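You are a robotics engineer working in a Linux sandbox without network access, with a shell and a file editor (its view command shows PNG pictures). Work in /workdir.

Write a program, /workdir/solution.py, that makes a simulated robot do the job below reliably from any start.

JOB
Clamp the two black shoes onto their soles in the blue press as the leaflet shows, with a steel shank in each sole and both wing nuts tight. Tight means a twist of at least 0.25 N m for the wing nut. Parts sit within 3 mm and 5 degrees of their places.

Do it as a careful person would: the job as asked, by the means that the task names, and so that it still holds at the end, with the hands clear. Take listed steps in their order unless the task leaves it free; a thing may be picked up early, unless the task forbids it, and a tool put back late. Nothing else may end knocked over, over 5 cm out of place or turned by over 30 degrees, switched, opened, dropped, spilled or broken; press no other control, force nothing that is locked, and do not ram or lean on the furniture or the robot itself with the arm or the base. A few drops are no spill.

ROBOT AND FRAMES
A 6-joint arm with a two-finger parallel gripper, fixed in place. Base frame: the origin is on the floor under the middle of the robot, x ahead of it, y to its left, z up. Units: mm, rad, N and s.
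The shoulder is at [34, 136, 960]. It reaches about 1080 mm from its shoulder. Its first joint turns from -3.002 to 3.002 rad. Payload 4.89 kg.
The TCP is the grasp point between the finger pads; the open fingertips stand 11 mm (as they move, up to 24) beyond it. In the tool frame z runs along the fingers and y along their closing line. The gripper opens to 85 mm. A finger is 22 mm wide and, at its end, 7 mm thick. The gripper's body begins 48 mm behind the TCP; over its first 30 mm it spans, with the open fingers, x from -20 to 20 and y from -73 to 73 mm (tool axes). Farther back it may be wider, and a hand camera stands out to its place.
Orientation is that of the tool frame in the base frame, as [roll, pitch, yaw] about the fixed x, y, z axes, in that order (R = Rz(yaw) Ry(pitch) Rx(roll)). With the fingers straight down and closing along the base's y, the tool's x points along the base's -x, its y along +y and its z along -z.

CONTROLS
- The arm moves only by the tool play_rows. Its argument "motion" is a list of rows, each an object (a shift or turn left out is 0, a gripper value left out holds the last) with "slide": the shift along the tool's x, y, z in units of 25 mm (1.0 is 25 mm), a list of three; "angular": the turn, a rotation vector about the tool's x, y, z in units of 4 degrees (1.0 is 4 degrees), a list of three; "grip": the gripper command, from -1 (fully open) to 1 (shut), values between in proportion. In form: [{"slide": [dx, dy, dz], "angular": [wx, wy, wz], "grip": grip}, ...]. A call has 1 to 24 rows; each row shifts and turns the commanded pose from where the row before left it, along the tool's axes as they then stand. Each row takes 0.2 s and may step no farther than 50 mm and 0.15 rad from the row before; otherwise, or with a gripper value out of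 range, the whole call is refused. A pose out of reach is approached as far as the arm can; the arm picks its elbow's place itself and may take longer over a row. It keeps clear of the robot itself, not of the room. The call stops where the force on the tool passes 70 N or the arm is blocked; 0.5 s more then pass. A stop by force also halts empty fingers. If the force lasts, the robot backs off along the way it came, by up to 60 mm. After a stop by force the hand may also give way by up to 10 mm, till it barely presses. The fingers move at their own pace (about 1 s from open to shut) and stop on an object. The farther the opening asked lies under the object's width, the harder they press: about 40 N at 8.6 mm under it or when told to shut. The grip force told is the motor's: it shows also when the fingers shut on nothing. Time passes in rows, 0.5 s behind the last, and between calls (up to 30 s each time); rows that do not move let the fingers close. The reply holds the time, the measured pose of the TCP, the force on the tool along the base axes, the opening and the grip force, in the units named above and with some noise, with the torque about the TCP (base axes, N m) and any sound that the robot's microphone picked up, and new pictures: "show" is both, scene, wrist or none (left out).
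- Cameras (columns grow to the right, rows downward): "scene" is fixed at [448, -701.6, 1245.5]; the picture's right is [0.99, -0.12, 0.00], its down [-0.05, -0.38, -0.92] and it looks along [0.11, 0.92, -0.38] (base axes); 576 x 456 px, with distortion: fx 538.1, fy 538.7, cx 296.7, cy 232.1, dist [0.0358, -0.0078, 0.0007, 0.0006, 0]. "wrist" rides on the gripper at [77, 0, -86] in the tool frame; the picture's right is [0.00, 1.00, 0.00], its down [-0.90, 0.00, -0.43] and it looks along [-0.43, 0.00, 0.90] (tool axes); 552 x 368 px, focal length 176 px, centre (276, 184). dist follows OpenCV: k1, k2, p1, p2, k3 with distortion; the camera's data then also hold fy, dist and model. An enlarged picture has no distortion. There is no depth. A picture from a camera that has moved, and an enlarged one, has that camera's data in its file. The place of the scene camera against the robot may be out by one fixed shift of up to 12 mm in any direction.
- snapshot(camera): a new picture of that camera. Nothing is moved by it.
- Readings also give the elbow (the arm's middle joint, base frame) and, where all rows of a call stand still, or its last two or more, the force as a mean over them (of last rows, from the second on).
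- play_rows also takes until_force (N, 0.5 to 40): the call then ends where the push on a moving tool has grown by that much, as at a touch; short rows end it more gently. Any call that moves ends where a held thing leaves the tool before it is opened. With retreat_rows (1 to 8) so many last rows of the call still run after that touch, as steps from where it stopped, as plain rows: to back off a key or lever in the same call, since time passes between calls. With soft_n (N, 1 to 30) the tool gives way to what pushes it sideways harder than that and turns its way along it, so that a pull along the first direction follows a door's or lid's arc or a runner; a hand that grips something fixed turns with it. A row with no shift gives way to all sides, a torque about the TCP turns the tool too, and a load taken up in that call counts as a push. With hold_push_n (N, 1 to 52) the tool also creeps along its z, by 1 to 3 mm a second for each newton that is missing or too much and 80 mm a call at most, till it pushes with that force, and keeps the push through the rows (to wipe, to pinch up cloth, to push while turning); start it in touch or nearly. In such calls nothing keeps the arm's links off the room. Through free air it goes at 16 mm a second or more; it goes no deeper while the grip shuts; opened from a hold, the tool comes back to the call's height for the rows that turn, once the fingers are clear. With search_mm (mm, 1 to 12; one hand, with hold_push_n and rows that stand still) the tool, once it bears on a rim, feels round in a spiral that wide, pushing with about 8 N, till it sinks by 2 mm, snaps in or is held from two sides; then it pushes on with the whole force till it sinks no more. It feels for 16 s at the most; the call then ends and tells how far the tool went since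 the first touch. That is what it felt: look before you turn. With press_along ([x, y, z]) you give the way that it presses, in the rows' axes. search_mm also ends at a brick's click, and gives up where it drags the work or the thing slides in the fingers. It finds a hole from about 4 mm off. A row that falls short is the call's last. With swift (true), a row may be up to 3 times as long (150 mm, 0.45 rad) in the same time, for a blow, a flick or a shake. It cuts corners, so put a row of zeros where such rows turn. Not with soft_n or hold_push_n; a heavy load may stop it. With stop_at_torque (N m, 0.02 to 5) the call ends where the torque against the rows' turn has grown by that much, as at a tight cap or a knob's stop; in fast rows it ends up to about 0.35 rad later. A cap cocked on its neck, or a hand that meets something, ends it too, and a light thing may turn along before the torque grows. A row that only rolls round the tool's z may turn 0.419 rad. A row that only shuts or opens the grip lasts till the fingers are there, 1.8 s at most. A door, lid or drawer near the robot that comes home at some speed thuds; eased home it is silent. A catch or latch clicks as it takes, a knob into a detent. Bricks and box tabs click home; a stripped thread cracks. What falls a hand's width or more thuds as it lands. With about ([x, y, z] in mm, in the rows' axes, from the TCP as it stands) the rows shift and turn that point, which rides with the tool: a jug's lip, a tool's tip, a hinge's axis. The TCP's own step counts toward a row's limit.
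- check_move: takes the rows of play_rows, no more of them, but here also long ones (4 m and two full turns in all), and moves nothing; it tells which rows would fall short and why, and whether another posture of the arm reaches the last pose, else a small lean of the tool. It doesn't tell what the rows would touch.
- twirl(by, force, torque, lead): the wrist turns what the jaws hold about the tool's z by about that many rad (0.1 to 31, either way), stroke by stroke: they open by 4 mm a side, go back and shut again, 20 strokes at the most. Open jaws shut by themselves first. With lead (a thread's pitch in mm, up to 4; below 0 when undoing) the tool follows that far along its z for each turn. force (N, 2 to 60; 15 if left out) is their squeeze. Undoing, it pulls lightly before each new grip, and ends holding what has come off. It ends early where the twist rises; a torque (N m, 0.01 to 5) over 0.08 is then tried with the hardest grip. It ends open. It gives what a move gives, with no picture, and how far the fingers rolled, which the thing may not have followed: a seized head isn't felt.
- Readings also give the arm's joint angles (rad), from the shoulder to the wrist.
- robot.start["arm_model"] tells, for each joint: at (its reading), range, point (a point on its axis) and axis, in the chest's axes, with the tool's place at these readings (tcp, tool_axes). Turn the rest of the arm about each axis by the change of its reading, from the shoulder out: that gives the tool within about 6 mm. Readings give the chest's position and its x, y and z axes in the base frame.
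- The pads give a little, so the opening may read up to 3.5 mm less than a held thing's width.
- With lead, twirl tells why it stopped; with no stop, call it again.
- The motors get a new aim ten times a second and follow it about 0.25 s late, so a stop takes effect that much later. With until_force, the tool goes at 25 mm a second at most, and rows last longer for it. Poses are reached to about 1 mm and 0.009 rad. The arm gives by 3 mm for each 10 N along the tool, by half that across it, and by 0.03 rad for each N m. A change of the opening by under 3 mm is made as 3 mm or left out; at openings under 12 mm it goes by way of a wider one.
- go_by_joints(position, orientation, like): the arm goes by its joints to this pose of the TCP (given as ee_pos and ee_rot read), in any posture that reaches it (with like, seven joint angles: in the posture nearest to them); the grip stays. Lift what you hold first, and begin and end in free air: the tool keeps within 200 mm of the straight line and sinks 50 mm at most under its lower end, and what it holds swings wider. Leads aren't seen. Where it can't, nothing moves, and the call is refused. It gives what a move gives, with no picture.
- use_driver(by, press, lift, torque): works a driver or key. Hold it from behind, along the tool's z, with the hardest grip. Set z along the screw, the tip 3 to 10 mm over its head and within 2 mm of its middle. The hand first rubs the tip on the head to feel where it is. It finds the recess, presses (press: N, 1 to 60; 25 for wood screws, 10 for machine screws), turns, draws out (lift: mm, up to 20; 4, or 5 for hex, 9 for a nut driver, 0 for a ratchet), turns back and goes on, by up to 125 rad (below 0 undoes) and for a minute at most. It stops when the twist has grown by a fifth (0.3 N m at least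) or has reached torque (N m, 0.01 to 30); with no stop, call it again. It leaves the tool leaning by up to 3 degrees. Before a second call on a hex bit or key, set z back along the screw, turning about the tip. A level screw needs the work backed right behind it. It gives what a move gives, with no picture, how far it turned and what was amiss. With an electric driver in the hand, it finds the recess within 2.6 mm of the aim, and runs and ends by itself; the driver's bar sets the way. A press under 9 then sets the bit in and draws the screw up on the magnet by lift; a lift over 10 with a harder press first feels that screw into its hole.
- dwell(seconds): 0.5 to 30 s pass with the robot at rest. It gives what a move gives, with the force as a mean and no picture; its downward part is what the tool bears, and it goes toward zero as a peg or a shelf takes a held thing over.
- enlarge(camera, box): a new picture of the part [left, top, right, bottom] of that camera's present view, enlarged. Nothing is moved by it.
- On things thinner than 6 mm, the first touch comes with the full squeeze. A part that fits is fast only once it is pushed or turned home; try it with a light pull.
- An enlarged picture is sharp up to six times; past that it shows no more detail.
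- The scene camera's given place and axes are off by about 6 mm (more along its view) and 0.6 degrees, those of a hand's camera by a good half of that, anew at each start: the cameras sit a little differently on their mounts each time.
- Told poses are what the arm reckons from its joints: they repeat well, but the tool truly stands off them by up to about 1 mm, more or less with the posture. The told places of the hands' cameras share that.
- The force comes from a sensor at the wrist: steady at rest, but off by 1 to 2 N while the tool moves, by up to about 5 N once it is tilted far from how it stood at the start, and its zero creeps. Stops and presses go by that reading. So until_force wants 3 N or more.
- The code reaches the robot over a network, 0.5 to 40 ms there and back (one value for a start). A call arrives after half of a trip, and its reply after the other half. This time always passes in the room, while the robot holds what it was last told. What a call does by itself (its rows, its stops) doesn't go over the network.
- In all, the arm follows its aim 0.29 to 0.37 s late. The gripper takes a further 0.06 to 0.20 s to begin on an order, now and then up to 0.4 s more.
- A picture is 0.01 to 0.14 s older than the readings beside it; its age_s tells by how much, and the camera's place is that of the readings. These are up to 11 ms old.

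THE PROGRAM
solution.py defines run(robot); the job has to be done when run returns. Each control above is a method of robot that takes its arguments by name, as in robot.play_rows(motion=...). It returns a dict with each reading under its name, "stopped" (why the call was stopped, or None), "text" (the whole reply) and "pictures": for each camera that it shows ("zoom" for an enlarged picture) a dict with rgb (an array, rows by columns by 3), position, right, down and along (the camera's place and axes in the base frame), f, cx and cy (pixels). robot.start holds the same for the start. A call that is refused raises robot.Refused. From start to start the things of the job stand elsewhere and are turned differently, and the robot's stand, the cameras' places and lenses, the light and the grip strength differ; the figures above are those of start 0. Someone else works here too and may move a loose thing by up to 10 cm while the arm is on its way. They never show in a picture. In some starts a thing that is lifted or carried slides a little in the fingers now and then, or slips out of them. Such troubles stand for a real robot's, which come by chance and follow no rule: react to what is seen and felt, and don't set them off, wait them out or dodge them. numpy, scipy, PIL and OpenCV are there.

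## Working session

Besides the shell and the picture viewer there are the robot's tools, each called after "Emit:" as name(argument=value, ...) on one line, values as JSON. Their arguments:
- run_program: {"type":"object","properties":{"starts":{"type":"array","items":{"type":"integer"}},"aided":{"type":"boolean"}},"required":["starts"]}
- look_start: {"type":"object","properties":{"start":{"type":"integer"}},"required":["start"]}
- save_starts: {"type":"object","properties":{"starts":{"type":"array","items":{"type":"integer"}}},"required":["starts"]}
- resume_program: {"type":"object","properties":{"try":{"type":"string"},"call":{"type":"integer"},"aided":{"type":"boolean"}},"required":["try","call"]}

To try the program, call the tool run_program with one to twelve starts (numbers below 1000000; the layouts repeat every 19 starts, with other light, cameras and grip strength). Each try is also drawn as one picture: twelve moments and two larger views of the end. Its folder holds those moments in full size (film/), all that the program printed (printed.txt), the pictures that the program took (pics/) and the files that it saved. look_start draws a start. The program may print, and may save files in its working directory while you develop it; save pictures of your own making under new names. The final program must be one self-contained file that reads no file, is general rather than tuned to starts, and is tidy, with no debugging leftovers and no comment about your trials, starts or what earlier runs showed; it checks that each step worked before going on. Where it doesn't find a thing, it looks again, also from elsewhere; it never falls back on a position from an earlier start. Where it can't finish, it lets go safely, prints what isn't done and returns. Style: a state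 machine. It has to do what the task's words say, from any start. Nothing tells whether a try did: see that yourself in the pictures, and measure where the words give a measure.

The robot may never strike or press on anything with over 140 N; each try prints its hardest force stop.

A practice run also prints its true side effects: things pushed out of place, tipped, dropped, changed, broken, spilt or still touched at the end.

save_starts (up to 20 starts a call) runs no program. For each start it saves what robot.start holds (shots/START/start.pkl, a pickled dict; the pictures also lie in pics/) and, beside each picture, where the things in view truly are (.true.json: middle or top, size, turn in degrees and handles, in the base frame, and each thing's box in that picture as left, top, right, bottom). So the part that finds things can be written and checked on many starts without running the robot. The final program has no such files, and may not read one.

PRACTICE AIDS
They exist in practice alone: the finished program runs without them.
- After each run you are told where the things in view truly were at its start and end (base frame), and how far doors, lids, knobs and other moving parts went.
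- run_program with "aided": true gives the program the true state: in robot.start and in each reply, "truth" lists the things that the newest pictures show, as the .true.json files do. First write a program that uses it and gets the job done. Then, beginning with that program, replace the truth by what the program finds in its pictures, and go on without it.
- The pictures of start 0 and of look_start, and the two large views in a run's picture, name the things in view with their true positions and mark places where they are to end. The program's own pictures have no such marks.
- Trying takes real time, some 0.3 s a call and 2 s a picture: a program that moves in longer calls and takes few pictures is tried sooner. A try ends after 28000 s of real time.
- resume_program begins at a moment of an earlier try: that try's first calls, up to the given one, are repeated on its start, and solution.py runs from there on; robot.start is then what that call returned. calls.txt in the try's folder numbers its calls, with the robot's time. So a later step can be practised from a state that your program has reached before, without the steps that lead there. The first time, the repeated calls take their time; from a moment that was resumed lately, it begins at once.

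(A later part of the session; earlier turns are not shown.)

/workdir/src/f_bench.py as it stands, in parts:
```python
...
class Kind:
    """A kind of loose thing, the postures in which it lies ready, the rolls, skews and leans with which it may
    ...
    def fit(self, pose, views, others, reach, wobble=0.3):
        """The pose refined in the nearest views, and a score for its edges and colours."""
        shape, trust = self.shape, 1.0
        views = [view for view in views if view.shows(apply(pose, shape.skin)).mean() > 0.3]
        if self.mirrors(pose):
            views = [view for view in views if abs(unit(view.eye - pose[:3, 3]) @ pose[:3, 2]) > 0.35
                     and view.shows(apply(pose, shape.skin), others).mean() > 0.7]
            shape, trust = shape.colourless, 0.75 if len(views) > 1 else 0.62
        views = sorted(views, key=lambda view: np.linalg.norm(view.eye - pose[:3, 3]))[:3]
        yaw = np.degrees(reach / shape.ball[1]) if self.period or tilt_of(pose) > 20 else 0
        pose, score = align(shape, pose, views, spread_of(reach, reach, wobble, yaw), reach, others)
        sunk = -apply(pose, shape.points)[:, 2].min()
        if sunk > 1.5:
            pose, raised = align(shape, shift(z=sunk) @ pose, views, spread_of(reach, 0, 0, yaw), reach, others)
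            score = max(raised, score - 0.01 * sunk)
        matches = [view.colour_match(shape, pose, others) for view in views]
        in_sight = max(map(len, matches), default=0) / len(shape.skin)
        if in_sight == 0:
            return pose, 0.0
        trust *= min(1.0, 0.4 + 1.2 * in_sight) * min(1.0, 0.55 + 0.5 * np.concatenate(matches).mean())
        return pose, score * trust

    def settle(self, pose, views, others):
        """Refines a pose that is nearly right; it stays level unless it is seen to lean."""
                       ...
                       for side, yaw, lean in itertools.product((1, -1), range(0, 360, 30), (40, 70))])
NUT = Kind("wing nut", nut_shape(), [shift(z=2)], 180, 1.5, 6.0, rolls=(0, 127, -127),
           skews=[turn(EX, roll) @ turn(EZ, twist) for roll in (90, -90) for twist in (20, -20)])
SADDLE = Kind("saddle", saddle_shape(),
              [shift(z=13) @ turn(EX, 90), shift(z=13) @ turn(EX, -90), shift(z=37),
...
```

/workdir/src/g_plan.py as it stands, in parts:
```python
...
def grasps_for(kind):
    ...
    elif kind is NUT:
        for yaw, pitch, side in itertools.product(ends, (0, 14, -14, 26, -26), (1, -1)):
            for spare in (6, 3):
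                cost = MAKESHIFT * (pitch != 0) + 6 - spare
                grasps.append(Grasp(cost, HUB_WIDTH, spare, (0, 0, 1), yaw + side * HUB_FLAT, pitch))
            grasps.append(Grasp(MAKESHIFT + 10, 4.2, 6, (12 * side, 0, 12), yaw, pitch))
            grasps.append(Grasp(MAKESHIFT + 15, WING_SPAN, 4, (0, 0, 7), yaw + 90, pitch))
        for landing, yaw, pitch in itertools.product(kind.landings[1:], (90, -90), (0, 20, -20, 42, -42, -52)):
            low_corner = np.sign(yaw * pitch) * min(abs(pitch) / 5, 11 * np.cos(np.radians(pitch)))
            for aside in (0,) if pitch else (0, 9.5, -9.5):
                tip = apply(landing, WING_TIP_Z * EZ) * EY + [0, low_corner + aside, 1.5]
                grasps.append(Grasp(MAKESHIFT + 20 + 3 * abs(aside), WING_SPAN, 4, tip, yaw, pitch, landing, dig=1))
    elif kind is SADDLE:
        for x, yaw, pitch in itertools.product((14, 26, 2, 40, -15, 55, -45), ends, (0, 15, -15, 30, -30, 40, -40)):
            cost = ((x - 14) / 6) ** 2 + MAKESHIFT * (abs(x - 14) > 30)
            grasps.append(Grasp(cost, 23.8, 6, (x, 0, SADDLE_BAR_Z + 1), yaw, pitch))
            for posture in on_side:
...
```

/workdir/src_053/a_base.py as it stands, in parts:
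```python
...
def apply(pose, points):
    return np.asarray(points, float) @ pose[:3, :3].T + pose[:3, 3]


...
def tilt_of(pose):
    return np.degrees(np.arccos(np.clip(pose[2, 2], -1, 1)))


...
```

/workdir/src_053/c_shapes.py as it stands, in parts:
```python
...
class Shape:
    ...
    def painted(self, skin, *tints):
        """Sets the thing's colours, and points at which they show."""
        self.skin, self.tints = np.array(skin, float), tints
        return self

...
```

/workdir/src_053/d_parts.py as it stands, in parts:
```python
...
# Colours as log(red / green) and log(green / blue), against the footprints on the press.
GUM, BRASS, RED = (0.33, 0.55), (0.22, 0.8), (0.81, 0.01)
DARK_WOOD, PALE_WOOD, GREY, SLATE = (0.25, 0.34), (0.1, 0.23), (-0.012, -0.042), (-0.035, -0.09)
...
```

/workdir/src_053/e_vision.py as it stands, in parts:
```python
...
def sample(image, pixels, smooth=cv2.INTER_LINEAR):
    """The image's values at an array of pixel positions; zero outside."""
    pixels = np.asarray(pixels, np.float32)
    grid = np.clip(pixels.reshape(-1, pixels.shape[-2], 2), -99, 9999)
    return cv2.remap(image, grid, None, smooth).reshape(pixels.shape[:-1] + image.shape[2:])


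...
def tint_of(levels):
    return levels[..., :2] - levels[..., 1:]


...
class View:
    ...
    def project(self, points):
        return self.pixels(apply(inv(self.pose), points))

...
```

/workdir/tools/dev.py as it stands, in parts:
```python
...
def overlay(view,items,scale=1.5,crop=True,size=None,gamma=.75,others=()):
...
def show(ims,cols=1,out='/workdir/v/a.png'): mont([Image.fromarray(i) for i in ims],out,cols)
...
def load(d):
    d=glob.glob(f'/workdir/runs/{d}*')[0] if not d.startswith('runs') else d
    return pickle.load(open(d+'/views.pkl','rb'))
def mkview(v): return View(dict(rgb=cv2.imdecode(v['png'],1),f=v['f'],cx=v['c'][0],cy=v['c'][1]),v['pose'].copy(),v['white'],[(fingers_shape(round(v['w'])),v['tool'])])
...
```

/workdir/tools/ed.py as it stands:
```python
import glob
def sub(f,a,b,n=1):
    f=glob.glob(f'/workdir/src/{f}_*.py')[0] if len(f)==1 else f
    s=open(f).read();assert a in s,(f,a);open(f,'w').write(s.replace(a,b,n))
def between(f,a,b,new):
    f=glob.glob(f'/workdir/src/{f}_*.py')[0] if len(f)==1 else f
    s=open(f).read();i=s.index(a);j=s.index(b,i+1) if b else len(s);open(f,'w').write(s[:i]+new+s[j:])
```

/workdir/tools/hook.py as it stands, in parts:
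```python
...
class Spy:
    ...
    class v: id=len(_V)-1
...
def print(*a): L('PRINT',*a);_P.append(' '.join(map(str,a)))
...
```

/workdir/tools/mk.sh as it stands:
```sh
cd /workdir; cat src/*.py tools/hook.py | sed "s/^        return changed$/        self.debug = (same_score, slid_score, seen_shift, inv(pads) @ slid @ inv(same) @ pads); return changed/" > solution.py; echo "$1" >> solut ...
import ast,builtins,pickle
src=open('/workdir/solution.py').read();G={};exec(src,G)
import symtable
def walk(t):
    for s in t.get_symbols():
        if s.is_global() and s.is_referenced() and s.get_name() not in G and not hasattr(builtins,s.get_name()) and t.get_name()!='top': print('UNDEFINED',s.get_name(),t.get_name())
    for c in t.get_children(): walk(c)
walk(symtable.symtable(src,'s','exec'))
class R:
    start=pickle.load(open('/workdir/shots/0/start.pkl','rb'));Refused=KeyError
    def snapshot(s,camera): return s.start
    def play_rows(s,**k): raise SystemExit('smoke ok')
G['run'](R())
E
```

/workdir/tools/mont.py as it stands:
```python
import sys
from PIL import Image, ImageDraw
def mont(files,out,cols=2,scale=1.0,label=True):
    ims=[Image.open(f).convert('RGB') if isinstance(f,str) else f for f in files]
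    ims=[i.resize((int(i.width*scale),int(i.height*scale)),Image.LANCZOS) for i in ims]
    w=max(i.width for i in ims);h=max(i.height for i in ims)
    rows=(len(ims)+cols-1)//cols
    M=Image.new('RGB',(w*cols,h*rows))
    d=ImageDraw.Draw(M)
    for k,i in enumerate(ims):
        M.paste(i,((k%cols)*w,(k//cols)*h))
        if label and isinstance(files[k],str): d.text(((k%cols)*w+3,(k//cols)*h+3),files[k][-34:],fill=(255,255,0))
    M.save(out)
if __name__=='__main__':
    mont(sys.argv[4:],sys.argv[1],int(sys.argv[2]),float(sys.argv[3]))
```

```bash
cd /workdir; grep -E "DRAG|PRINT|SOUGHT|NEWPOS|TAKE|PLACE|THREAD" $(ls -d runs/*_start414 | tail -1)/log.txt | cut -c1-170 | head -60
```

```text
  0 TAKE wing nut 76.3 -155.1 14.7 125.7 -0.3 179.6 tool 76.3 -150.2 23.2 0.3 -1.3 89.6 w 45.0 cpu 26
 14 == PLACE cpu 28 60.0 -200.0 15.1 127.0 0.0 0.0 tool 60.0 -205.0 23.5 0.0 -0.0 -90.0
 26 PRINT CHECK: the wing nut is not where it should be
 43 SOUGHT wing nut [  60 -200   15] true ([61, -209, 8], 126) found 126 | err [-0.7  0.9  0.4] -0.1 
 43 TAKE wing nut 60.1 -199.6 14.9 -125.8 0.4 179.9 tool 60.0 -220.5 25.4 -0.5 -40.8 90.2 w 45.0 cpu 73
 46 PRINT FETCH: the wing nut is not where it should be
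 63 SOUGHT wing nut [  60 -200   15] true ([61, -209, 8], 126) found 126 | err [-0.4  1.   0.1] 0.0 
 69 TAKE wing nut 60.1 -199.7 15.6 -127.0 0.0 -179.8 tool 60.2 -220.7 25.7 0.0 42.0 -89.8 w 45.0 cpu 116
 83 == PLACE cpu 117 20.0 -200.0 6.3 -37.0 0.0 -0.0 tool 20.0 -210.1 27.4 0.0 -48.0 90.0
 95 TAKE wing nut 20.0 -202.5 0.6 0.0 0.0 0.3 tool 20.0 -202.5 26.0 0.0 0.0 -22.2 w 18.7 cpu 118
109 == PLACE cpu 120 -19.8 -116.2 149.0 0.0 0.0 112.5 tool -19.8 -116.2 174.4 0.0 -0.0 90.0
111 PRINT PLACE: the wing nut has slipped out of the fingers
129 SOUGHT wing nut [  20 -202   68] true ([20, -202, 11], 0) found 0 | err [ 0.4  0.6 -0.4] -0.5 
135 TAKE wing nut 20.0 -201.7 -0.1 -0.0 -0.0 4.5 tool 20.0 -201.7 25.2 0.0 -0.0 -18.0 w 18.7 cpu 158
149 == PLACE cpu 159 -19.8 -116.2 149.0 0.0 0.0 112.5 tool -19.8 -116.2 174.4 0.0 -0.0 90.0
151 PRINT PLACE: the wing nut has slipped out of the fingers
169 SOUGHT wing nut [  14 -190  115] true ([18, -199, 11], 0) found 1 | err [ 0.2  0.7 -0.7] -0.5 
175 TAKE wing nut 18.4 -198.5 0.2 0.0 -0.0 14.3 tool 18.4 -198.5 25.6 0.0 -0.0 -8.2 w 18.7 cpu 196
189 == PLACE cpu 197 -19.8 -116.2 149.0 0.0 0.0 112.5 tool -19.8 -116.2 174.4 0.0 -0.0 90.0
191 PRINT PLACE: the wing nut has slipped out of the fingers
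210 SOUGHT wing nut [  16 -195   94] true ([27, -225, 10], 90) found 90 | err [-0.1  1.3 -1.2] -0.2 
216 TAKE wing nut 19.7 -215.7 9.1 90.0 -20.0 41.0 tool 31.7 -229.5 22.0 0.0 0.0 131.0 w 45.0 cpu 240
219 PRINT FETCH: the wing nut is not where it should be
222   NEWPOS near heel flap of the upper [ -89.  -620.8   66.3] -45 None
236 SOUGHT wing nut [  20 -216    9] true ([27, -225, 10], 90) found 90 | err [-0.2  1.1 -1. ] -0.1 
242 TAKE wing nut 19.6 -215.7 9.4 90.0 -20.0 40.9 tool 33.8 -232.1 24.8 -0.0 20.0 -49.1 w 45.0 cpu 290
253   NEWPOS wing nut [  27.6 -204.3   10.3] -120 90
254 PRINT FETCH: the fingers missed the wing nut
264 PRINT CHECK: the wing nut is not where it should be
281 SOUGHT wing nut [  19 -216   11] true ([28, -204, 10], 90) found 89 | err [-0.   0.9 -0. ] -0.6 
281 == DRAG cpu 341 
293   NEWPOS wing nut [  49.5 -205.    10.3] -118 90
310 SOUGHT wing nut [  53 -198   10] true ([49, -204, 10], 90) found 89 | err [-0.   0.3  0.2] -0.4 
310 TAKE wing nut 39.3 -198.9 10.3 88.5 20.3 61.6 tool 58.2 -208.8 26.2 -0.3 18.6 -28.0 w 45.0 cpu 386
321   NEWPOS wing nut [  23.3 -198.6   11.3] -132 0
322 PRINT FETCH: the fingers missed the wing nut
332 PRINT CHECK: the wing nut is not where it should be
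349 SOUGHT wing nut [  39 -199    9] true ([23, -199, 11], 0) found 0 | err [-0.3  0.2 -0.5] 0.2 
349 TAKE wing nut 23.1 -198.4 0.2 -0.0 -0.1 48.2 tool 23.0 -198.4 25.5 -0.0 -0.1 25.7 w 18.7 cpu 427
364 == PLACE cpu 429 -19.8 -116.2 149.0 0.0 0.0 112.5 tool -19.8 -116.2 174.4 0.0 -0.0 90.0
385 SOUGHT wing nut [  23 -199   -1] true ([24, -199, 11], 0) found 0 | err [-0.1  0.3 -1.3] 0.1 
391 PRINT the drill (12, 3) passed 4
394 PRINT Not done: the right wing nut is not in place; the left wing nut is not in place; the left wing nut is not tight; the right wing nut is not tight
```

```bash
cd /workdir && export OMP_NUM_THREADS=1; awk '($1>=20&&$1<=26)||($1>=44&&$1<=46)||($1>=216&&$1<=219)||($1>=243&&$1<=254)||($1>=311&&$1<=322)' runs/058_start414/log.txt | grep -v "==" | cut -c1-150; cat > /tmp/a.py <<'E'
exec(open('/workdir/tools/dev.py').read())
V,F=load('058_start414');ims=[]
for c in (26,46,219,252,320):
    i=max(k for k,v in enumerate(V) if v['call']<=c);f=[f for f in F if i in f[3]][-1];ims.append(overlay(mkview(V[i]),[(NUT.shape,f[2])],size=(330,300)))
    if c>250: ims.append(overlay(mkview(V[i]),[],.6))
show(ims,4)
E
python3 /tmp/a.py; for f in runs/0{29,3?,4?}_*/log.txt; do grep -A22 -E "TAKE wing nut \S+ \S+ \S+ -?(8|9)[0-9]\.[0-9] " $f | grep -E "TAKE|PRINT|== PLACE|ff (3|4)[0-9]" | cut -c1-125 | sed "s|^|${f:5:12}|"; done | head -50
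```

```text
 24    play  99.9 -70.0 184.1 -0.1 0.1 -0.3 w 85.1 ff 0.0 F [ 0.5 -0.5  0.8] M [0.04, 0.04, -0.02] 
 26   #5 polish wing nut v [5] 59.8 -199.9 15.1 126.9 0.1 -0.3 s=0.37 | err [-1.   0.8  0.4] -0.4 tilt 126
 26   #6 settle wing nut v [5] 59.8 -199.9 15.1 127.0 0.0 -0.3 s=0.37 | err [-1.   0.8  0.4] -0.4 tilt 126
 26 RETRY the wing nut is not where it should be
 26 PRINT CHECK: the wing nut is not where it should be
 46   #9 polish wing nut v [11] 59.9 -199.8 15.5 -126.3 0.4 179.7 s=0.36 | err [-0.9  0.8  0.9] -0.3 tilt 126
 46   #10 settle wing nut v [11] 59.9 -200.4 15.8 -127.0 0.0 180.0 s=0.35 | err [-0.9  0.3  1.1] -0.1 tilt 126
 46 RETRY the wing nut is not where it should be
 46 PRINT FETCH: the wing nut is not where it should be
216   #138 settle wing nut v [57] 19.7 -215.7 9.1 90.0 -20.0 41.0 s=0.63 | err [-0.1  1.  -1.2] -0.1 tilt 90
216 TAKE wing nut 19.7 -215.7 9.1 90.0 -20.0 41.0 tool 31.7 -229.5 22.0 0.0 0.0 131.0 w 45.0 cpu 240
219   #139 polish wing nut v [58] 19.6 -216.0 10.6 90.4 -19.7 40.2 s=0.34 | err [-0.4  0.7  0.2] -0.8 tilt 90
219   #140 settle wing nut v [58] 19.6 -216.0 10.6 90.0 -20.0 40.1 s=0.34 | err [-0.4  0.6  0.2] -0.9 tilt 90
219 RETRY the wing nut is not where it should be
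219 PRINT FETCH: the wing nut is not where it should be
245   #146 settle wing nut v [66] 19.5 -216.0 10.6 90.0 -20.0 40.5 s=0.62 | err [-0.5  0.6  0.2] -0.5 tilt 90
246    play  50.3 -250.7 90.2 -0.0 20.0 -49.0 w 53.2 ff 0.0 F [ 0.1 -0.8  2.2] M [0.03, -0.07, -0.01] 
247    play {'until_force': 10} 38.8 -239.3 49.0 0.0 20.0 -49.5 w 53.2 ff 0.0 F [ 1.  -1.1  1.9] M [0.1, 0.06, -0.01] 
249   #147 settle wing nut v [67] 19.5 -215.9 10.6 90.0 -20.0 40.4 s=0.62 | err [-0.5  0.7  0.2] -0.6 tilt 90
250    play {'until_force': 6} 33.7 -232.0 24.4 0.0 20.1 -49.5 w 53.2 ff 0.1 F [ 0.  -1.1  2.5] M [0.08, -0.08, -0.02] 
252   #148 settle wing nut v [68] 19.4 -215.9 10.6 90.0 -20.0 40.5 s=0.62 | err [-0.5  0.8  0.2] -0.5 tilt 90
253   NEWPOS wing nut [  27.6 -204.3   10.3] -120 90
253    play  33.3 -232.5 27.2 0.0 19.9 -49.5 w 11.7 ff 41.5 F [ 0.1 -1.   4. ] M [0.07, 0.01, 0.0] stopped in row 1: the held thing left the tool; the
254    play  33.2 -232.4 27.2 0.0 19.9 -49.5 w 53.7 ff 0.1 F [ 0.5 -0.9  1.5] M [0.06, 0.01, 0.02] 
254 RETRY the fingers missed the wing nut
254 PRINT FETCH: the fingers missed the wing nut
313   #158 settle wing nut v [83] 39.0 -199.2 10.6 90.0 20.0 61.9 s=0.68 | err [-0.3  0.   0.2] -0.1 tilt 90
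314    play  78.8 -218.7 92.8 -0.3 18.6 -28.2 w 53.2 ff 0.0 F [-0.1 -0.5  1.5] M [0.06, -0.12, -0.03] 
315    play {'until_force': 10} 66.0 -213.2 49.6 -0.0 19.7 -28.2 w 53.2 ff 0.1 F [-0.1 -0.2  1.4] M [0.01, -0.06, -0.02] 
317   #159 settle wing nut v [84] 39.0 -199.1 10.6 90.0 20.0 61.9 s=0.67 | err [-0.4  0.1  0.2] -0.1 tilt 90
318    play {'until_force': 6} 58.3 -209.4 24.8 0.1 20.1 -28.1 w 53.2 ff 0.1 F [ 0.3 -0.6  1.4] M [0.08, -0.05, -0.02] 
320   #160 settle wing nut v [85] 39.1 -199.1 9.2 90.0 20.0 61.9 s=0.67 | err [-0.3  0.1 -1.1] -0.1 tilt 90
321   NEWPOS wing nut [  23.3 -198.6   11.3] -132 0
321    play  58.1 -209.4 26.5 0.1 20.0 -28.2 w 0.0 ff 33.1 F [-0.1 -0.9  3.5] M [0.08, -0.01, 0.0] stopped in row 1: the held thing left the tool; the
322    play  58.2 -209.3 26.9 0.1 20.0 -28.1 w 53.7 ff 0.0 F [ 0.1 -0.6  1.6] M [0.1, -0.08, -0.03] 
322 RETRY the fingers missed the wing nut
322 PRINT FETCH: the fingers missed the wing nut
029_start201110 TAKE wing nut -58.6 226.7 11.9 -91.2 2.7 70.7 tool -72.7 232.7 33.5 2.8 16.2 161.5 w 45.0 cpu 81
029_start201122    play  -72.0 230.9 31.2 0.0 15.2 161.0 w 45.4 ff 37.2 F [-1.   0.2  0.1] M [0.05, -0.18, 0.02] 
029_start201125 == PLACE cpu 82 0.0 320.0 6.3 -37.0 0.0 0.0 tool 0.0 311.4 31.4 0.0 -38.0 90.0
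029_start201127    play {'until_force': 7} -0.1 311.8 30.7 0.1 -38.1 89.8 w 45.4 ff 37.3 F [-2.6  0.1  1.2] M [-0.05, -0.32, -0.22] 
029_start201136 TAKE shoe 64.2 364.5 1.1 0.5 0.4 0.1 tool 14.2 365.5 62.1 0.0 0.0 0.1 w 52.814479105962334 cpu 104
039_start2531031 TAKE wing nut 21.9 204.3 10.4 -90.0 -0.0 39.4 tool 10.3 218.3 23.4 0.0 0.0 -50.6 w 45.0 cpu 664
039_start2531034 PRINT FETCH: the wing nut is not where it should be
039_start2531057 TAKE wing nut 22.0 204.1 10.8 -90.0 -0.0 39.2 tool 8.2 220.9 26.2 0.0 -20.0 -50.8 w 45.0 cpu 696
039_start2531060 PRINT FETCH: the wing nut is not where it should be
039_start2531083 TAKE wing nut 21.6 204.0 11.0 -90.0 -0.0 39.1 tool 7.9 220.9 26.5 -0.0 20.0 129.1 w 45.0 cpu 728
039_start2531097 == PLACE cpu 729 20.0 200.0 6.3 -37.0 -0.0 -180.0 tool 20.0 199.3 32.9 -0.0 -33.0 -90.0
039_start2531109 TAKE wing nut 18.9 203.6 0.4 -0.0 -0.0 -177.6 tool 18.9 203.6 25.8 0.0 0.0 -20.1 w 18.7 cpu 731
039_start2531251 TAKE wing nut -67.8 -138.4 9.7 -88.7 17.5 -171.2 tool -72.2 -153.7 30.9 18.0 13.1 -77.0 w 45.0 cpu 770
039_start2531263 PRINT FETCH: the fingers missed the wing nut
039_start2531273 TAKE wing nut -65.2 -139.0 9.9 -88.2 17.7 -167.3 tool -68.7 -154.3 31.2 18.2 12.6 -73.2 w 45.0 cpu 780
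039_start2531285 PRINT FETCH: the fingers missed the wing nut
039_start2531295 TAKE wing nut -67.0 -138.1 10.5 -90.0 18.0 -165.3 tool -69.8 -154.2 31.4 18.6 14.3 -70.6 w 45.0 cpu 789
039_start2531307 PRINT FETCH: the fingers missed the wing nut
039_start2531317 TAKE wing nut -66.0 -139.0 9.5 -90.5 18.0 -162.8 tool -68.0 -155.3 30.2 18.6 14.7 -67.9 w 45.0 cpu 802
039_start2531331 == PLACE cpu 802 -20.0 -220.0 6.3 -35.6 10.7 -3.5 tool -15.9 -229.4 30.7 13.8 -38.6 77.9
039_start2531343 TAKE wing nut -20.8 -222.6 0.2 -0.0 0.0 -4.6 tool -20.8 -222.6 25.6 -0.0 0.0 -27.1 w 18.7 cpu 804
041_start252902 TAKE wing nut -97.9 -101.5 32.9 -96.9 -23.6 58.3 tool -110.8 -103.6 54.4 0.0 -22.0 58.3 w 22.23611904063042 cpu 897
041_start252914 PRINT FETCH: the fingers missed the wing nut
041_start252923 TAKE wing nut -100.8 -99.2 31.2 -87.7 -23.2 52.7 tool -114.5 -100.4 53.8 -0.0 -22.0 52.7 w 21.073067546660297 cpu 913
041_start252935 PRINT FETCH: the fingers missed the wing nut
```

View /workdir/v/a.png

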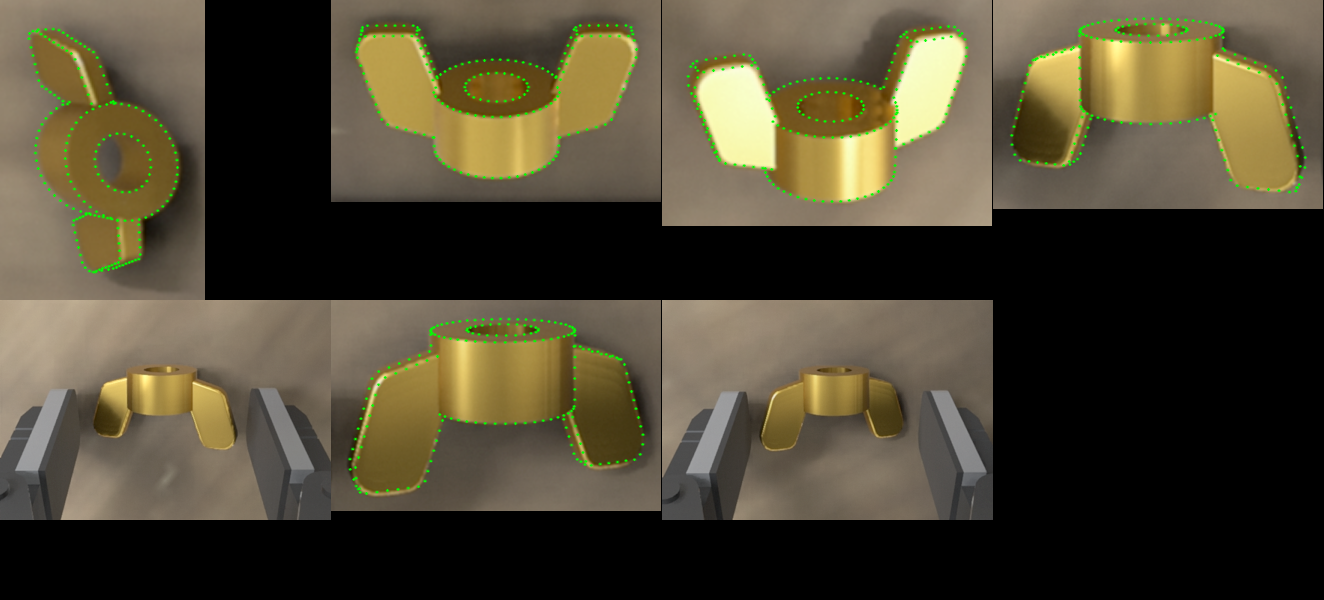

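```bash
cd /workdir && export OMP_NUM_THREADS=1 && python3 - <<'E'
exec(open('tools/ed.py').read())
sub('f','rolls=(0, 127, -127),','rolls=(0, 90, -90, 127, -127),')
sub('g','min(abs(pitch) / 5, 11 * np.cos(np.radians(pitch)))','min(8.5, 11 * np.cos(np.radians(pitch)))')
E
cat > /tmp/a.py <<'E'
exec(open('/workdir/tools/dev.py').read())
C=[]
for run,cs in (('058_start414',(26,46,219,252)),('039_start253',(1034,1060))):
  V,F=load(run)
  for c in cs:
    i=max(k for k,v in enumerate(V) if v['call']<=c);f=[f for f in F if i in f[3]][-1];v=mkview(V[i]);C.append((v,f[2]))
    t=tint_of(sample(v.levels,v.project(apply(f[2],NUT.shape.skin))))-v.white;print(c,np.percentile(t,[20,50,80],axis=0).T.ravel())
for tints in ((BRASS,),(BRASS,(.36,1.0)),(BRASS,(.38,.95))):
    NUT.shape.tints=tints;print(tints,[round(NUT.settle(p,[v],[])[1],2) for v,p in C])
E
python3 /tmp/a.py
```

```text
26 [0.29 0.31 0.33 0.75 0.83 0.93]
46 [0.36 0.38 0.4  1.12 1.19 1.27]
219 [0.35 0.39 0.41 1.05 1.11 1.25]
252 [0.21 0.23 0.27 0.81 0.84 0.94]
1034 [0.37 0.4  0.43 1.08 1.16 1.28]
1060 [0.41 0.42 0.43 1.34 1.36 1.42]
((0.22, 0.8),) [np.float64(0.47), np.float64(0.35), np.float64(0.34), np.float64(0.63), np.float64(0.34), np.float64(0.35)]
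((0.22, 0.8), (0.36, 1.0)) [np.float64(0.74), np.float64(0.64), np.float64(0.64), np.float64(0.71), np.float64(0.63), np.float64(0.49)]
((0.22, 0.8), (0.38, 0.95)) [np.float64(0.75), np.float64(0.58), np.float64(0.6), np.float64(0.73), np.float64(0.6), np.float64(0.47)]
```

```bash
cd /workdir && export OMP_NUM_THREADS=1 && python3 - <<'E'
exec(open('tools/ed.py').read())
sub('d','GUM, BRASS, RED = (0.33, 0.55), (0.22, 0.8), (0.81, 0.01)','GUM, BRASS, DARK_BRASS, RED = (0.33, 0.55), (0.22, 0.8), (0.38, 1.12), (0.81, 0.01)')
sub('f','''        shape, trust = self.shape, 1.0
''','''        shape, trust = LYING_NUT if self is NUT and tilt_of(pose) > 60 else self.shape, 1.0
''')
sub('f','''SADDLE = Kind("saddle"''','''# On its side, a wing nut mirrors the bench top.
LYING_NUT = copy.copy(NUT.shape).painted(NUT.shape.skin, BRASS, DARK_BRASS)
SADDLE = Kind("saddle"''')
E
cp v/resume414.pkl resume.pkl; bash tools/mk.sh "$(cat /tmp/rs.txt)
_pn=Job.plan;_tests=[0,20,42];_gf=grasps_for;_only=[None]
def grasps_for(k):
    if k is not NUT or _only[0] is None: return _gf(k)
    return [g for g in _gf(k) if abs(180-tilt_of(_only[0][1]@g.pose)-_only[0][0])<8]
def _plan(j,t,tg):
    t=min((t for t in j.loose() if t.kind is NUT),key=lambda t:t.pose[1,3]);j.errands=0
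    if not _tests: j.errands=99;raise Retry('end')
    twisted=abs(t.pose[2,0])>.2;_only[0]=(_tests.pop(0),t.pose) if twisted else None;L('TEST',twisted,_only[0] and _only[0][0])
    j._k=getattr(j,'_k',0)+1
    if j._k>5: _tests.clear()
    T=Target([flat(0,-250,0,0)@grounded(NUT.shape,turn(EX,90)@turn(EZ,tw)) for tw in (20,-20,200,160)],makeshift=True)
    e=j.planner.errand(t,T)
    if e is None:
        _only[0]=None;T=Target([shift(z=6)@p for p in T.poses],outcomes=T.poses,makeshift=True);e=j.planner.errand(t,T)
    return e
Job.plan=_plan"
```

```text
UNDEFINED _rng _hover
UNDEFINED _rng _travel
UNDEFINED _rng callsmoke ok
```

Emit:
resume_program(try="053_start414", call=496, aided=true)

```text
start 414: the program ran to its end; ended at 1305 s after 189 calls; force stops 0; side effects: none; picture: runs/059_start414/film.png
truly, at the start (base frame, mm): left gum cup sole middle [363.0, 642.0, 746.0], turned 45.0 degrees; left black shoe without sole middle [322.0, 744.0, 777.0], turned 44.0 degrees; press saddle middle [294.0, 834.0, 777.0], turned 45.0 degrees; steel shank middle [138.0, 630.0, 759.0], turned -42.0 degrees; press washer middle [200.0, 573.0, 759.0], turned -42.0 degrees; right gum cup sole middle [744.0, 288.0, 746.0], turned 45.0 degrees; right black shoe without sole middle [815.0, 213.0, 777.0], turned 45.0 degrees; press saddle middle [978.0, 197.0, 756.0], turned -139.0 degrees; steel shank middle [587.0, 211.0, 759.0], turned -47.0 degrees; press washer middle [644.0, 150.0, 759.0], turned -47.0 degrees; press beam middle [384.0, 545.0, 749.0], turned 45.0 degrees; wing nut middle [736.0, 301.0, 758.0], turned 129.0 degrees; right hardware board middle [632.0, 163.0, 752.0], turned -47.0 degrees
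truly, at the end (base frame, mm): left gum cup sole middle [478.0, 458.0, 768.0], turned 44.0 degrees; left black shoe without sole middle [478.0, 458.0, 806.0], turned 45.0 degrees; press saddle middle [476.0, 459.0, 828.0], turned 45.0 degrees; press washer middle [417.0, 493.0, 879.0], turned -81.0 degrees; right gum cup sole middle [546.0, 390.0, 768.0], turned 46.0 degrees; right black shoe without sole middle [547.0, 390.0, 806.0], turned 46.0 degrees; press saddle middle [547.0, 388.0, 828.0], turned 45.0 degrees; press washer middle [581.0, 329.0, 879.0], turned -20.0 degrees; press beam middle [498.0, 411.0, 868.0], turned -45.0 degrees; wing nut middle [172.0, 726.0, 751.0], turned -157.0 degrees; wing nut middle [691.0, 362.0, 751.0], turned -67.0 degrees; leaflet middle [673.0, 585.0, 873.0], turned -45.0 degrees; right hardware board middle [632.0, 163.0, 752.0], turned -47.0 degrees; right saddle rest middle [852.0, 130.0, 766.0], turned 45.0 degrees
truly, parts that move: heel end flap of the upper turns from 110 (shut) to 0 (open) degrees: -0 at the start, -0 to -0 on the way, -0 at the end; far heel flap of the upper turns from 110 (shut) to 0 (open) degrees: -0 at the start, -0 to -0 on the way, -0 at the end
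4 Not done: the left wing nut is not in place; the right wing nut is not in place; the left wing nut i
```

```bash
cd /workdir; grep -E "TEST|DRAG|PRINT|SOUGHT|NEWPOS|TAKE|PLACE|Error|ff (3|4)[0-9]" $(ls -d runs/*_start414 | tail -1)/log.txt | cut -c1-150 | head -60
```

```text
  0 TEST False None
  0 == DRAG cpu 2 
  7    play  99.9 -24.3 185.0 0.2 -0.2 -0.2 w 0.0 ff 32.7 F [0.3 0.  1.1] M [-0.01, -0.0, -0.02] 
  9    play {'until_force': 6} 76.7 -148.9 57.6 -0.3 0.2 30.1 w 0.0 ff 33.4 F [0.7 0.  1.9] M [-0.01, 0.07, -0.0] 
 10    play {'until_force': 4} 76.1 -148.0 46.7 -0.3 0.2 30.1 w 0.0 ff 32.4 F [0.5 0.2 2.4] M [-0.04, 0.04, -0.01] stopped in row 8: dF as much as was
 11    play {'hold_push_n': 6, 'press_along': [-0.003989333885086859, 0.004606442795886745, 0.9999814327775898]} 76.2 -148.1 46.5 -0.3 0.1 30.1 w 0.0 
 12    play {'hold_push_n': 6, 'press_along': [-0.0019893431547839753, 0.004606470253791943, 0.9999874113935704]} 75.7 -183.0 39.7 -0.2 0.1 30.1 w 0.0
 29 SOUGHT wing nut [  76 -189   15] true ([76, -146, 8], 126) found 126 | err [0.3 0.1 0.3] -0.3 
 29 TEST False None
 29 == DRAG cpu 67 
 36    play  100.4 -24.1 184.6 -0.1 -0.1 -0.1 w 0.0 ff 32.7 F [ 0.8 -0.1  1.2] M [0.07, 0.11, -0.01] 
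 38    play {'until_force': 6} 76.4 -147.9 58.7 0.2 0.1 30.1 w 0.0 ff 33.5 F [ 0.4 -0.4  1.6] M [0.04, 0.04, -0.01] 
 39    play {'until_force': 4} 76.6 -148.1 46.6 0.2 0.1 30.1 w 0.0 ff 32.2 F [ 0.5 -0.2  2.1] M [0.05, 0.06, -0.01] stopped in row 8: dF as much as wa
 40    play {'hold_push_n': 6, 'press_along': [-0.001989343154783976, -0.0035787967982350622, 0.9999916173285102]} 76.3 -147.9 46.4 0.1 0.1 30.1 w 0.0
 41   NEWPOS wing nut [  79.9 -151.9   10.3] -179 90
 41    play {'hold_push_n': 6, 'press_along': [-0.001989343154783976, -0.0015788077393084972, 0.999996774934767]} 76.3 -183.5 40.4 0.2 0.1 30.1 w 0.0 
 58 SOUGHT wing nut [  76 -189   16] true ([80, -152, 10], 90) found 90 | err [0.1 0.5 1.1] -0.0 
 58 TEST True 0
 58 TAKE wing nut 80.1 -162.1 11.4 90.0 -20.6 -179.0 tool 80.1 -153.4 24.3 0.6 -0.0 91.0 w 45.0 cpu 123
 69   NEWPOS wing nut [  79.9 -164.6   16.3] -114 40
 69    play  79.5 -152.8 24.4 -0.0 0.0 90.9 w 18.7 ff 40.8 F [-0.2 -0.8  6.4] M [0.05, 0.09, -0.04] 
 70   NEWPOS wing nut [  80.6 -172.4   11.3] -108 0
 70 PRINT FETCH: the fingers missed the wing nut
 80 PRINT CHECK: the wing nut is not where it should be
 97 SOUGHT wing nut [  80 -163   11] true ([81, -172, 11], 0) found 1 | err [ 0.3  0.3 -0.9] -0.7 
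 97 TEST False None
 97 == DRAG cpu 183 
104    play  99.8 -42.0 185.2 -0.1 0.1 -0.3 w 0.0 ff 32.3 F [ 0.2 -0.5  1.1] M [0.06, -0.01, -0.05] 
106    play {'until_force': 6} 76.9 -184.4 56.7 -0.1 -0.0 -0.3 w 0.0 ff 32.4 F [0.4 0.2 1.3] M [-0.03, 0.04, -0.01] 
107    play {'until_force': 4} 76.7 -184.7 45.8 -0.1 -0.0 -0.3 w 0.0 ff 33.0 F [0.2 0.4 2.5] M [-0.04, 0.01, -0.01] stopped in row 8: dF as much as wa
108    play {'hold_push_n': 6, 'press_along': [1.6191283427796703e-05, 0.0015992091934655301, 0.9999987211330811]} 76.9 -184.2 45.7 -0.2 -0.1 -0.3 w 0
109   NEWPOS wing nut [  82.7 -170.3   11.3] -114 0
109    play {'hold_push_n': 6, 'press_along': [0.0020161899174070312, 0.0035991948023548904, 0.9999914903512885]} 46.2 -201.8 37.9 -0.1 -0.0 -0.3 w 0.
126 SOUGHT wing nut [  50 -190    1] true ([83, -170, 11], 0) found 1 | err [-0.3  0.1 -0.6] -0.5 
126 TEST False None
126 == DRAG cpu 242 
133    play  100.3 -40.0 185.4 -0.0 -0.0 -0.1 w 0.0 ff 30.4 F [ 0.5 -0.6  1.3] M [0.08, 0.01, -0.02] 
135    play {'until_force': 6} 77.7 -182.1 56.4 -0.0 -0.0 -0.1 w 0.0 ff 31.4 F [ 0.3 -0.4  1.4] M [0.06, 0.04, 0.01] 
136    play {'until_force': 4} 77.6 -182.3 46.0 -0.0 -0.0 -0.1 w 0.0 ff 31.0 F [ 0.4 -0.4  1.7] M [0.06, 0.03, -0.02] stopped in row 8: dF as much as 
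137    play {'hold_push_n': 6, 'press_along': [1.6178138482908537e-05, 0.00059924220882149, 0.9999998203235052]} 77.6 -182.5 45.9 -0.2 -0.0 -0.1 w 0.0
138    play {'hold_push_n': 6, 'press_along': [1.6178138482908758e-05, 0.003599234473207036, 0.999993522603759]} 60.2 -212.5 37.1 0.0 -0.0 -0.2 w 0.0 
155 SOUGHT wing nut [  65 -200    0] true ([83, -170, 11], 0) found 0 | err [-0.4  0.4 -0.9] -0.6 
155 TEST False None
155 == DRAG cpu 289 
184 SOUGHT wing nut [  65 -200    0] true ([82, -170, 11], 0) found 0 | err [ 0.  -0.  -0.4] -0.4 
184 PRINT CHOOSE: end
189 PRINT Not done: the left wing nut is not in place; the right wing nut is not in place; the left wing nut is not tight; the right wing nut is not t
```

```bash
cd /workdir; ls; ls src; wc -l src/*.py; cat tools/mk.sh; grep -n "def drag" -A45 src/*.py | head -150
```

```text
cases
foot.npy
pics
resume.pkl
runs
shoe.npy
shoeviews.pkl
shots
solution.py
src
src_026
src_027
src_030
src_031
src_033
src_039
src_041
src_043
src_050
src_053
start0
survey.pkl
tools
v
views.pkl
a_base.py
b_arm.py
c_shapes.py
d_parts.py
e_vision.py
f_bench.py
g_plan.py
h_worker.py
i_job.py
   116 src/a_base.py
   168 src/b_arm.py
   156 src/c_shapes.py
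   192 src/d_parts.py
   316 src/e_vision.py
   176 src/f_bench.py
   348 src/g_plan.py
   455 src/h_worker.py
   295 src/i_job.py
  2222 total
cd /workdir; cat src/*.py tools/hook.py | sed "s/^        return changed$/        self.debug = (same_score, slid_score, seen_shift, inv(pads) @ slid @ inv(same) @ pads); return changed/" > solution.py; echo "$1" >> solution.py; cd /tmp && python3 - <<'E'
import ast,builtins,pickle
src=open('/workdir/solution.py').read();G={};exec(src,G)
import symtable
def walk(t):
    for s in t.get_symbols():
        if s.is_global() and s.is_referenced() and s.get_name() not in G and not hasattr(builtins,s.get_name()) and t.get_name()!='top': print('UNDEFINED',s.get_name(),t.get_name())
    for c in t.get_children(): walk(c)
walk(symtable.symtable(src,'s','exec'))
class R:
    start=pickle.load(open('/workdir/shots/0/start.pkl','rb'));Refused=KeyError
    def snapshot(s,camera): return s.start
    def play_rows(s,**k): raise SystemExit('smoke ok')
G['run'](R())
E
src/g_plan.py:253:    def dragging(self, thing):
src/g_plan.py-254-        """A pose of the shut fingers on top of a low-lying thing, and a shift that draws it into the open, or None."""
src/g_plan.py-255-        obstacles, points = self.obstacles(thing), apply(thing.pose, thing.shape.points)
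src/g_plan.py-256-        if points[:, 2].min() > PAD_TOP + 1.5 or thing.name == "sole":
src/g_plan.py-257-            return None
src/g_plan.py-258-        top = max(points, key=lambda point: point[2] - 0.1 * np.linalg.norm(point - points.mean(axis=0)))
src/g_plan.py-259-        touches = [Grasp(0, 0, 0, top + np.sign(pitch) * 9 * turn(EZ, yaw)[:3, 0], yaw, pitch)
src/g_plan.py-260-                   for yaw, pitch in itertools.product(range(0, 360, 30), (0, 20, -20, 40, -40))]
src/g_plan.py-261-        touches = [(touch.cost + self.hand_cost(touch.pose, touch, obstacles), touch) for touch in touches]
src/g_plan.py-262-        touches = sorted((pair for pair in touches if pair[0] < np.inf), key=lambda pair: pair[0])
src/g_plan.py-263-        ways = []
src/g_plan.py-264-        for length, heading in itertools.product((35, 70, 140), range(0, 360, 30)):
src/g_plan.py-265-            steps = np.linspace(0, length * turn(EZ, heading)[:3, 0], length // 7 + 1)[1:]
src/g_plan.py-266-            gaps = [clearance([(thing.shape, shift(*step + 2 * EZ) @ thing.pose)], obstacles, 25) for step in steps]
src/g_plan.py-267-            if min(gaps) > -1 and steps[-1, 0] > min(-1, BENCH_FRONT + 15 - points[:, 0].min()):
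src/g_plan.py-268-                ways.append((length / 12 - gaps[-1], steps[::-2]))
src/g_plan.py-269-        for (_, steps), (_, touch) in itertools.product(sorted(ways, key=lambda way: way[0]), touches):
src/g_plan.py-270-            if all(self.hand_cost(shift(*step) @ touch.pose, touch, obstacles) < np.inf for step in steps):
src/g_plan.py-271-                return touch.pose, steps[0]
src/g_plan.py-272-        return None
src/g_plan.py-273-
src/g_plan.py-274-    def neighbours(self, thing, gap):
src/g_plan.py-275-        """The loose things within the gap of this one, the nearest first."""
src/g_plan.py-276-        gaps = [(clearance([(thing.shape, thing.pose)], [(other.shape, other.pose)], gap), other)
src/g_plan.py-277-                for other in self.things if other is not thing and other.pose is not None and grasps_for(other.kind)]
src/g_plan.py-278-        return [other for distance, other in sorted(gaps, key=lambda pair: pair[0]) if distance < gap]
src/g_plan.py-279-
src/g_plan.py-280-    def loads_on(self, thing, pose):
src/g_plan.py-281-        """The loose things that lifting this one from the pose would take along."""
src/g_plan.py-282-        return [other for other in self.neighbours(thing, np.inf)
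src/g_plan.py-283-                if any(clearance([(thing.shape, shift(z=z) @ pose)], [(other.shape, other.pose)], 1) < -1.5
src/g_plan.py-284-                       for z in range(6, 40, 4))]
src/g_plan.py-285-
src/g_plan.py-286-    def way(self, goal, cargo, obstacles):
src/g_plan.py-287-        """Poses that lead low and clear to the goal with the cargo, as shapes in the tool frame."""
src/g_plan.py-288-        def room(pose, enough):
src/g_plan.py-289-            return clearance([(PALM, pose), *((shape, pose @ at) for shape, at in cargo)], obstacles, enough)
src/g_plan.py-290-
src/g_plan.py-291-        start = self.arm.aim
src/g_plan.py-292-        tall_things_about = any(thing.pose is None or thing.name == "shoe" and thing.pose[2, 3] < PLATE_TOP
src/g_plan.py-293-                                for thing in self.things if thing.name in ("shoe", "saddle", "rest"))
src/g_plan.py-294-        floor = 80 if tall_things_about or len(cargo) == 1 else 35
src/g_plan.py-295-        reach, gaps = self.arm.reach(goal), [(end, room(end, 19)) for end in (start, goal)]
src/g_plan.py-296-        if reach is None or gaps[1][1] < -3:
src/g_plan.py-297-            raise Retry("the hand cannot stand where it should")
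src/g_plan.py-298-        winding = np.degrees(reach[0] - self.arm.angles[-1])
--
src/h_worker.py:323:    def drag(self, thing):
src/h_worker.py-324-        """Draws a thing that cannot be taken as it lies into the open, with the shut fingers pressed on it."""
src/h_worker.py-325-        self.inspect(thing)
src/h_worker.py-326-        arm, stroke = self.arm, self.planner.dragging(thing)
src/h_worker.py-327-        if stroke is None:
src/h_worker.py-328-            thing.lose(thing.pose)
src/h_worker.py-329-            raise Retry(f"the {thing.name} cannot be taken as it lies")
src/h_worker.py-330-        touch, way = stroke
src/h_worker.py-331-        self.travel(touch @ shift(z=-STAND_OFF), 0)
src/h_worker.py-332-        self.move(touch @ shift(z=-10), step=5, until_force=6)
src/h_worker.py-333-        thing.lose(shift(*way) @ thing.pose)
src/h_worker.py-334-        arm.move(touch @ shift(z=5), step=2, until_force=4)
src/h_worker.py-335-        arm.play([{}] * 5, arm.aim, hold_push_n=6, press_along=arm.downward)
src/h_worker.py-336-        arm.move(shift(*way) @ arm.aim, step=4, hold_push_n=6, press_along=arm.downward)
src/h_worker.py-337-        self.move(arm.aim @ shift(z=-STAND_OFF), step=10)
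src/h_worker.py-338-
src/h_worker.py-339-    def free_hand(self):
src/h_worker.py-340-        """Puts back or lets go what the hand holds, and draws the hand clear."""
src/h_worker.py-341-        arm = self.arm
src/h_worker.py-342-        arm.rest()
src/h_worker.py-343-        self.check_hold()
src/h_worker.py-344-        if self.held:
src/h_worker.py-345-            self.put_back()
src/h_worker.py-346-            return
src/h_worker.py-347-        if arm.reading["finger_force"] > 5 and arm.opening > 2.5:
src/h_worker.py-348-            arm.grip(arm.opening + 10)
src/h_worker.py-349-        if clearance([(fingers_shape(round(arm.opening)), arm.aim)], self.planner.obstacles(), 20) < 20:
src/h_worker.py-350-            arm.move(arm.aim @ shift(z=-30), step=8)
src/h_worker.py-351-        arm.move(shift(z=max(0, 200 - arm.aim[2, 3])) @ arm.aim, step=20)
src/h_worker.py-352-
src/h_worker.py-353-    def put_back(self):
src/h_worker.py-354-        """Lowers the held thing where it was taken or, failing that, where the hand is, and lets it go."""
src/h_worker.py-355-        arm, thing = self.arm, self.held
src/h_worker.py-356-        try:
src/h_worker.py-357-            self.lay_down(self.taken_at, until_force=15)
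src/h_worker.py-358-        except Dropped:
src/h_worker.py-359-            raise
src/h_worker.py-360-        except Retry:
src/h_worker.py-361-            arm.move(shift(z=25 - arm.aim[2, 3]) @ arm.aim, step=4, until_force=7)
src/h_worker.py-362-        thing.lose(arm.pose @ inv(self.taken_at) @ thing.pose)
src/h_worker.py-363-        self.let_go()
src/h_worker.py-364-
src/h_worker.py-365-    def let_go(self, opening=0):
src/h_worker.py-366-        """Opens the fingers and draws them back. A sole that clings to one is pressed down and let go anew."""
src/h_worker.py-367-        arm, thing, tool = self.arm, self.held, self.arm.aim
src/h_worker.py-368-        opening = max(opening, self.grasp.opening, arm.opening + 5)
--
src/i_job.py:150:    def drag(self):
src/i_job.py-151-        self.misses = 0
src/i_job.py-152-        self.worker.drag(self.errand.thing)
src/i_job.py-153-        return State.SEARCH
src/i_job.py-154-
src/i_job.py-155-    def thread(self):
src/i_job.py-156-        self.worker.start_thread(self.errand.thing, self.seat(self.step[1]))
src/i_job.py-157-        self.finish_step(self.step, self.errand.thing)
src/i_job.py-158-        return State.RUN_DOWN
src/i_job.py-159-
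src/i_job.py-160-    def run_down(self):
src/i_job.py-161-        for side in self.slack_nuts():
src/i_job.py-162-            self.handled = [self.placed[NUT, side]]
src/i_job.py-163-            self.worker.run_down(self.placed[NUT, side], self.seat(side))
src/i_job.py-164-            self.handled = []
src/i_job.py-165-            self.snug.add(side)
src/i_job.py-166-        return State.CHOOSE
src/i_job.py-167-
src/i_job.py-168-    def tighten(self):
src/i_job.py-169-        """Tightens the nuts in turn, and the first once more, which the second may have eased."""
src/i_job.py-170-        for side in (-1, 1, -1):
src/i_job.py-171-            self.handled = [self.placed[NUT, side]]
src/i_job.py-172-            self.tight.discard(side)
src/i_job.py-173-            borne = self.worker.tighten(self.placed[NUT, side], self.seat(side))
src/i_job.py-174-            print(f"the {SIDES[side]}wing nut bears {borne:.2f} N m")
src/i_job.py-175-            if borne < LEAST_TORQUE:
src/i_job.py-176-                self.snug.discard(side)
src/i_job.py-177-                raise Retry("a wing nut is not tight")
src/i_job.py-178-            self.tight.add(side)
src/i_job.py-179-        return State.FINISH
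src/i_job.py-180-
src/i_job.py-181-    def recover(self):
src/i_job.py-182-        """Frees the hand. What was being handled no longer counts as placed until it is seen to be."""
src/i_job.py-183-        if not self.calibrated:
src/i_job.py-184-            self.worker.step_aside(self.troubles)
src/i_job.py-185-            return State.CALIBRATE
src/i_job.py-186-        self.placed = {step: thing for step, thing in self.placed.items() if thing not in self.handled}
src/i_job.py-187-        self.worker.free_hand()
src/i_job.py-188-        return State.SEARCH
src/i_job.py-189-
src/i_job.py-190-    def finish(self):
src/i_job.py-191-        with contextlib.suppress(Retry, self.robot.Refused):
src/i_job.py-192-            self.worker.free_hand()
src/i_job.py-193-        self.arm.move(shift(z=max(0, 300 - self.arm.aim[2, 3])) @ self.arm.aim)
src/i_job.py-194-        undone = [f"the {SIDES[side]}{kind.name} is not in place"
src/i_job.py-195-                  for kind, side in STEPS if (kind, side) not in self.placed]
```

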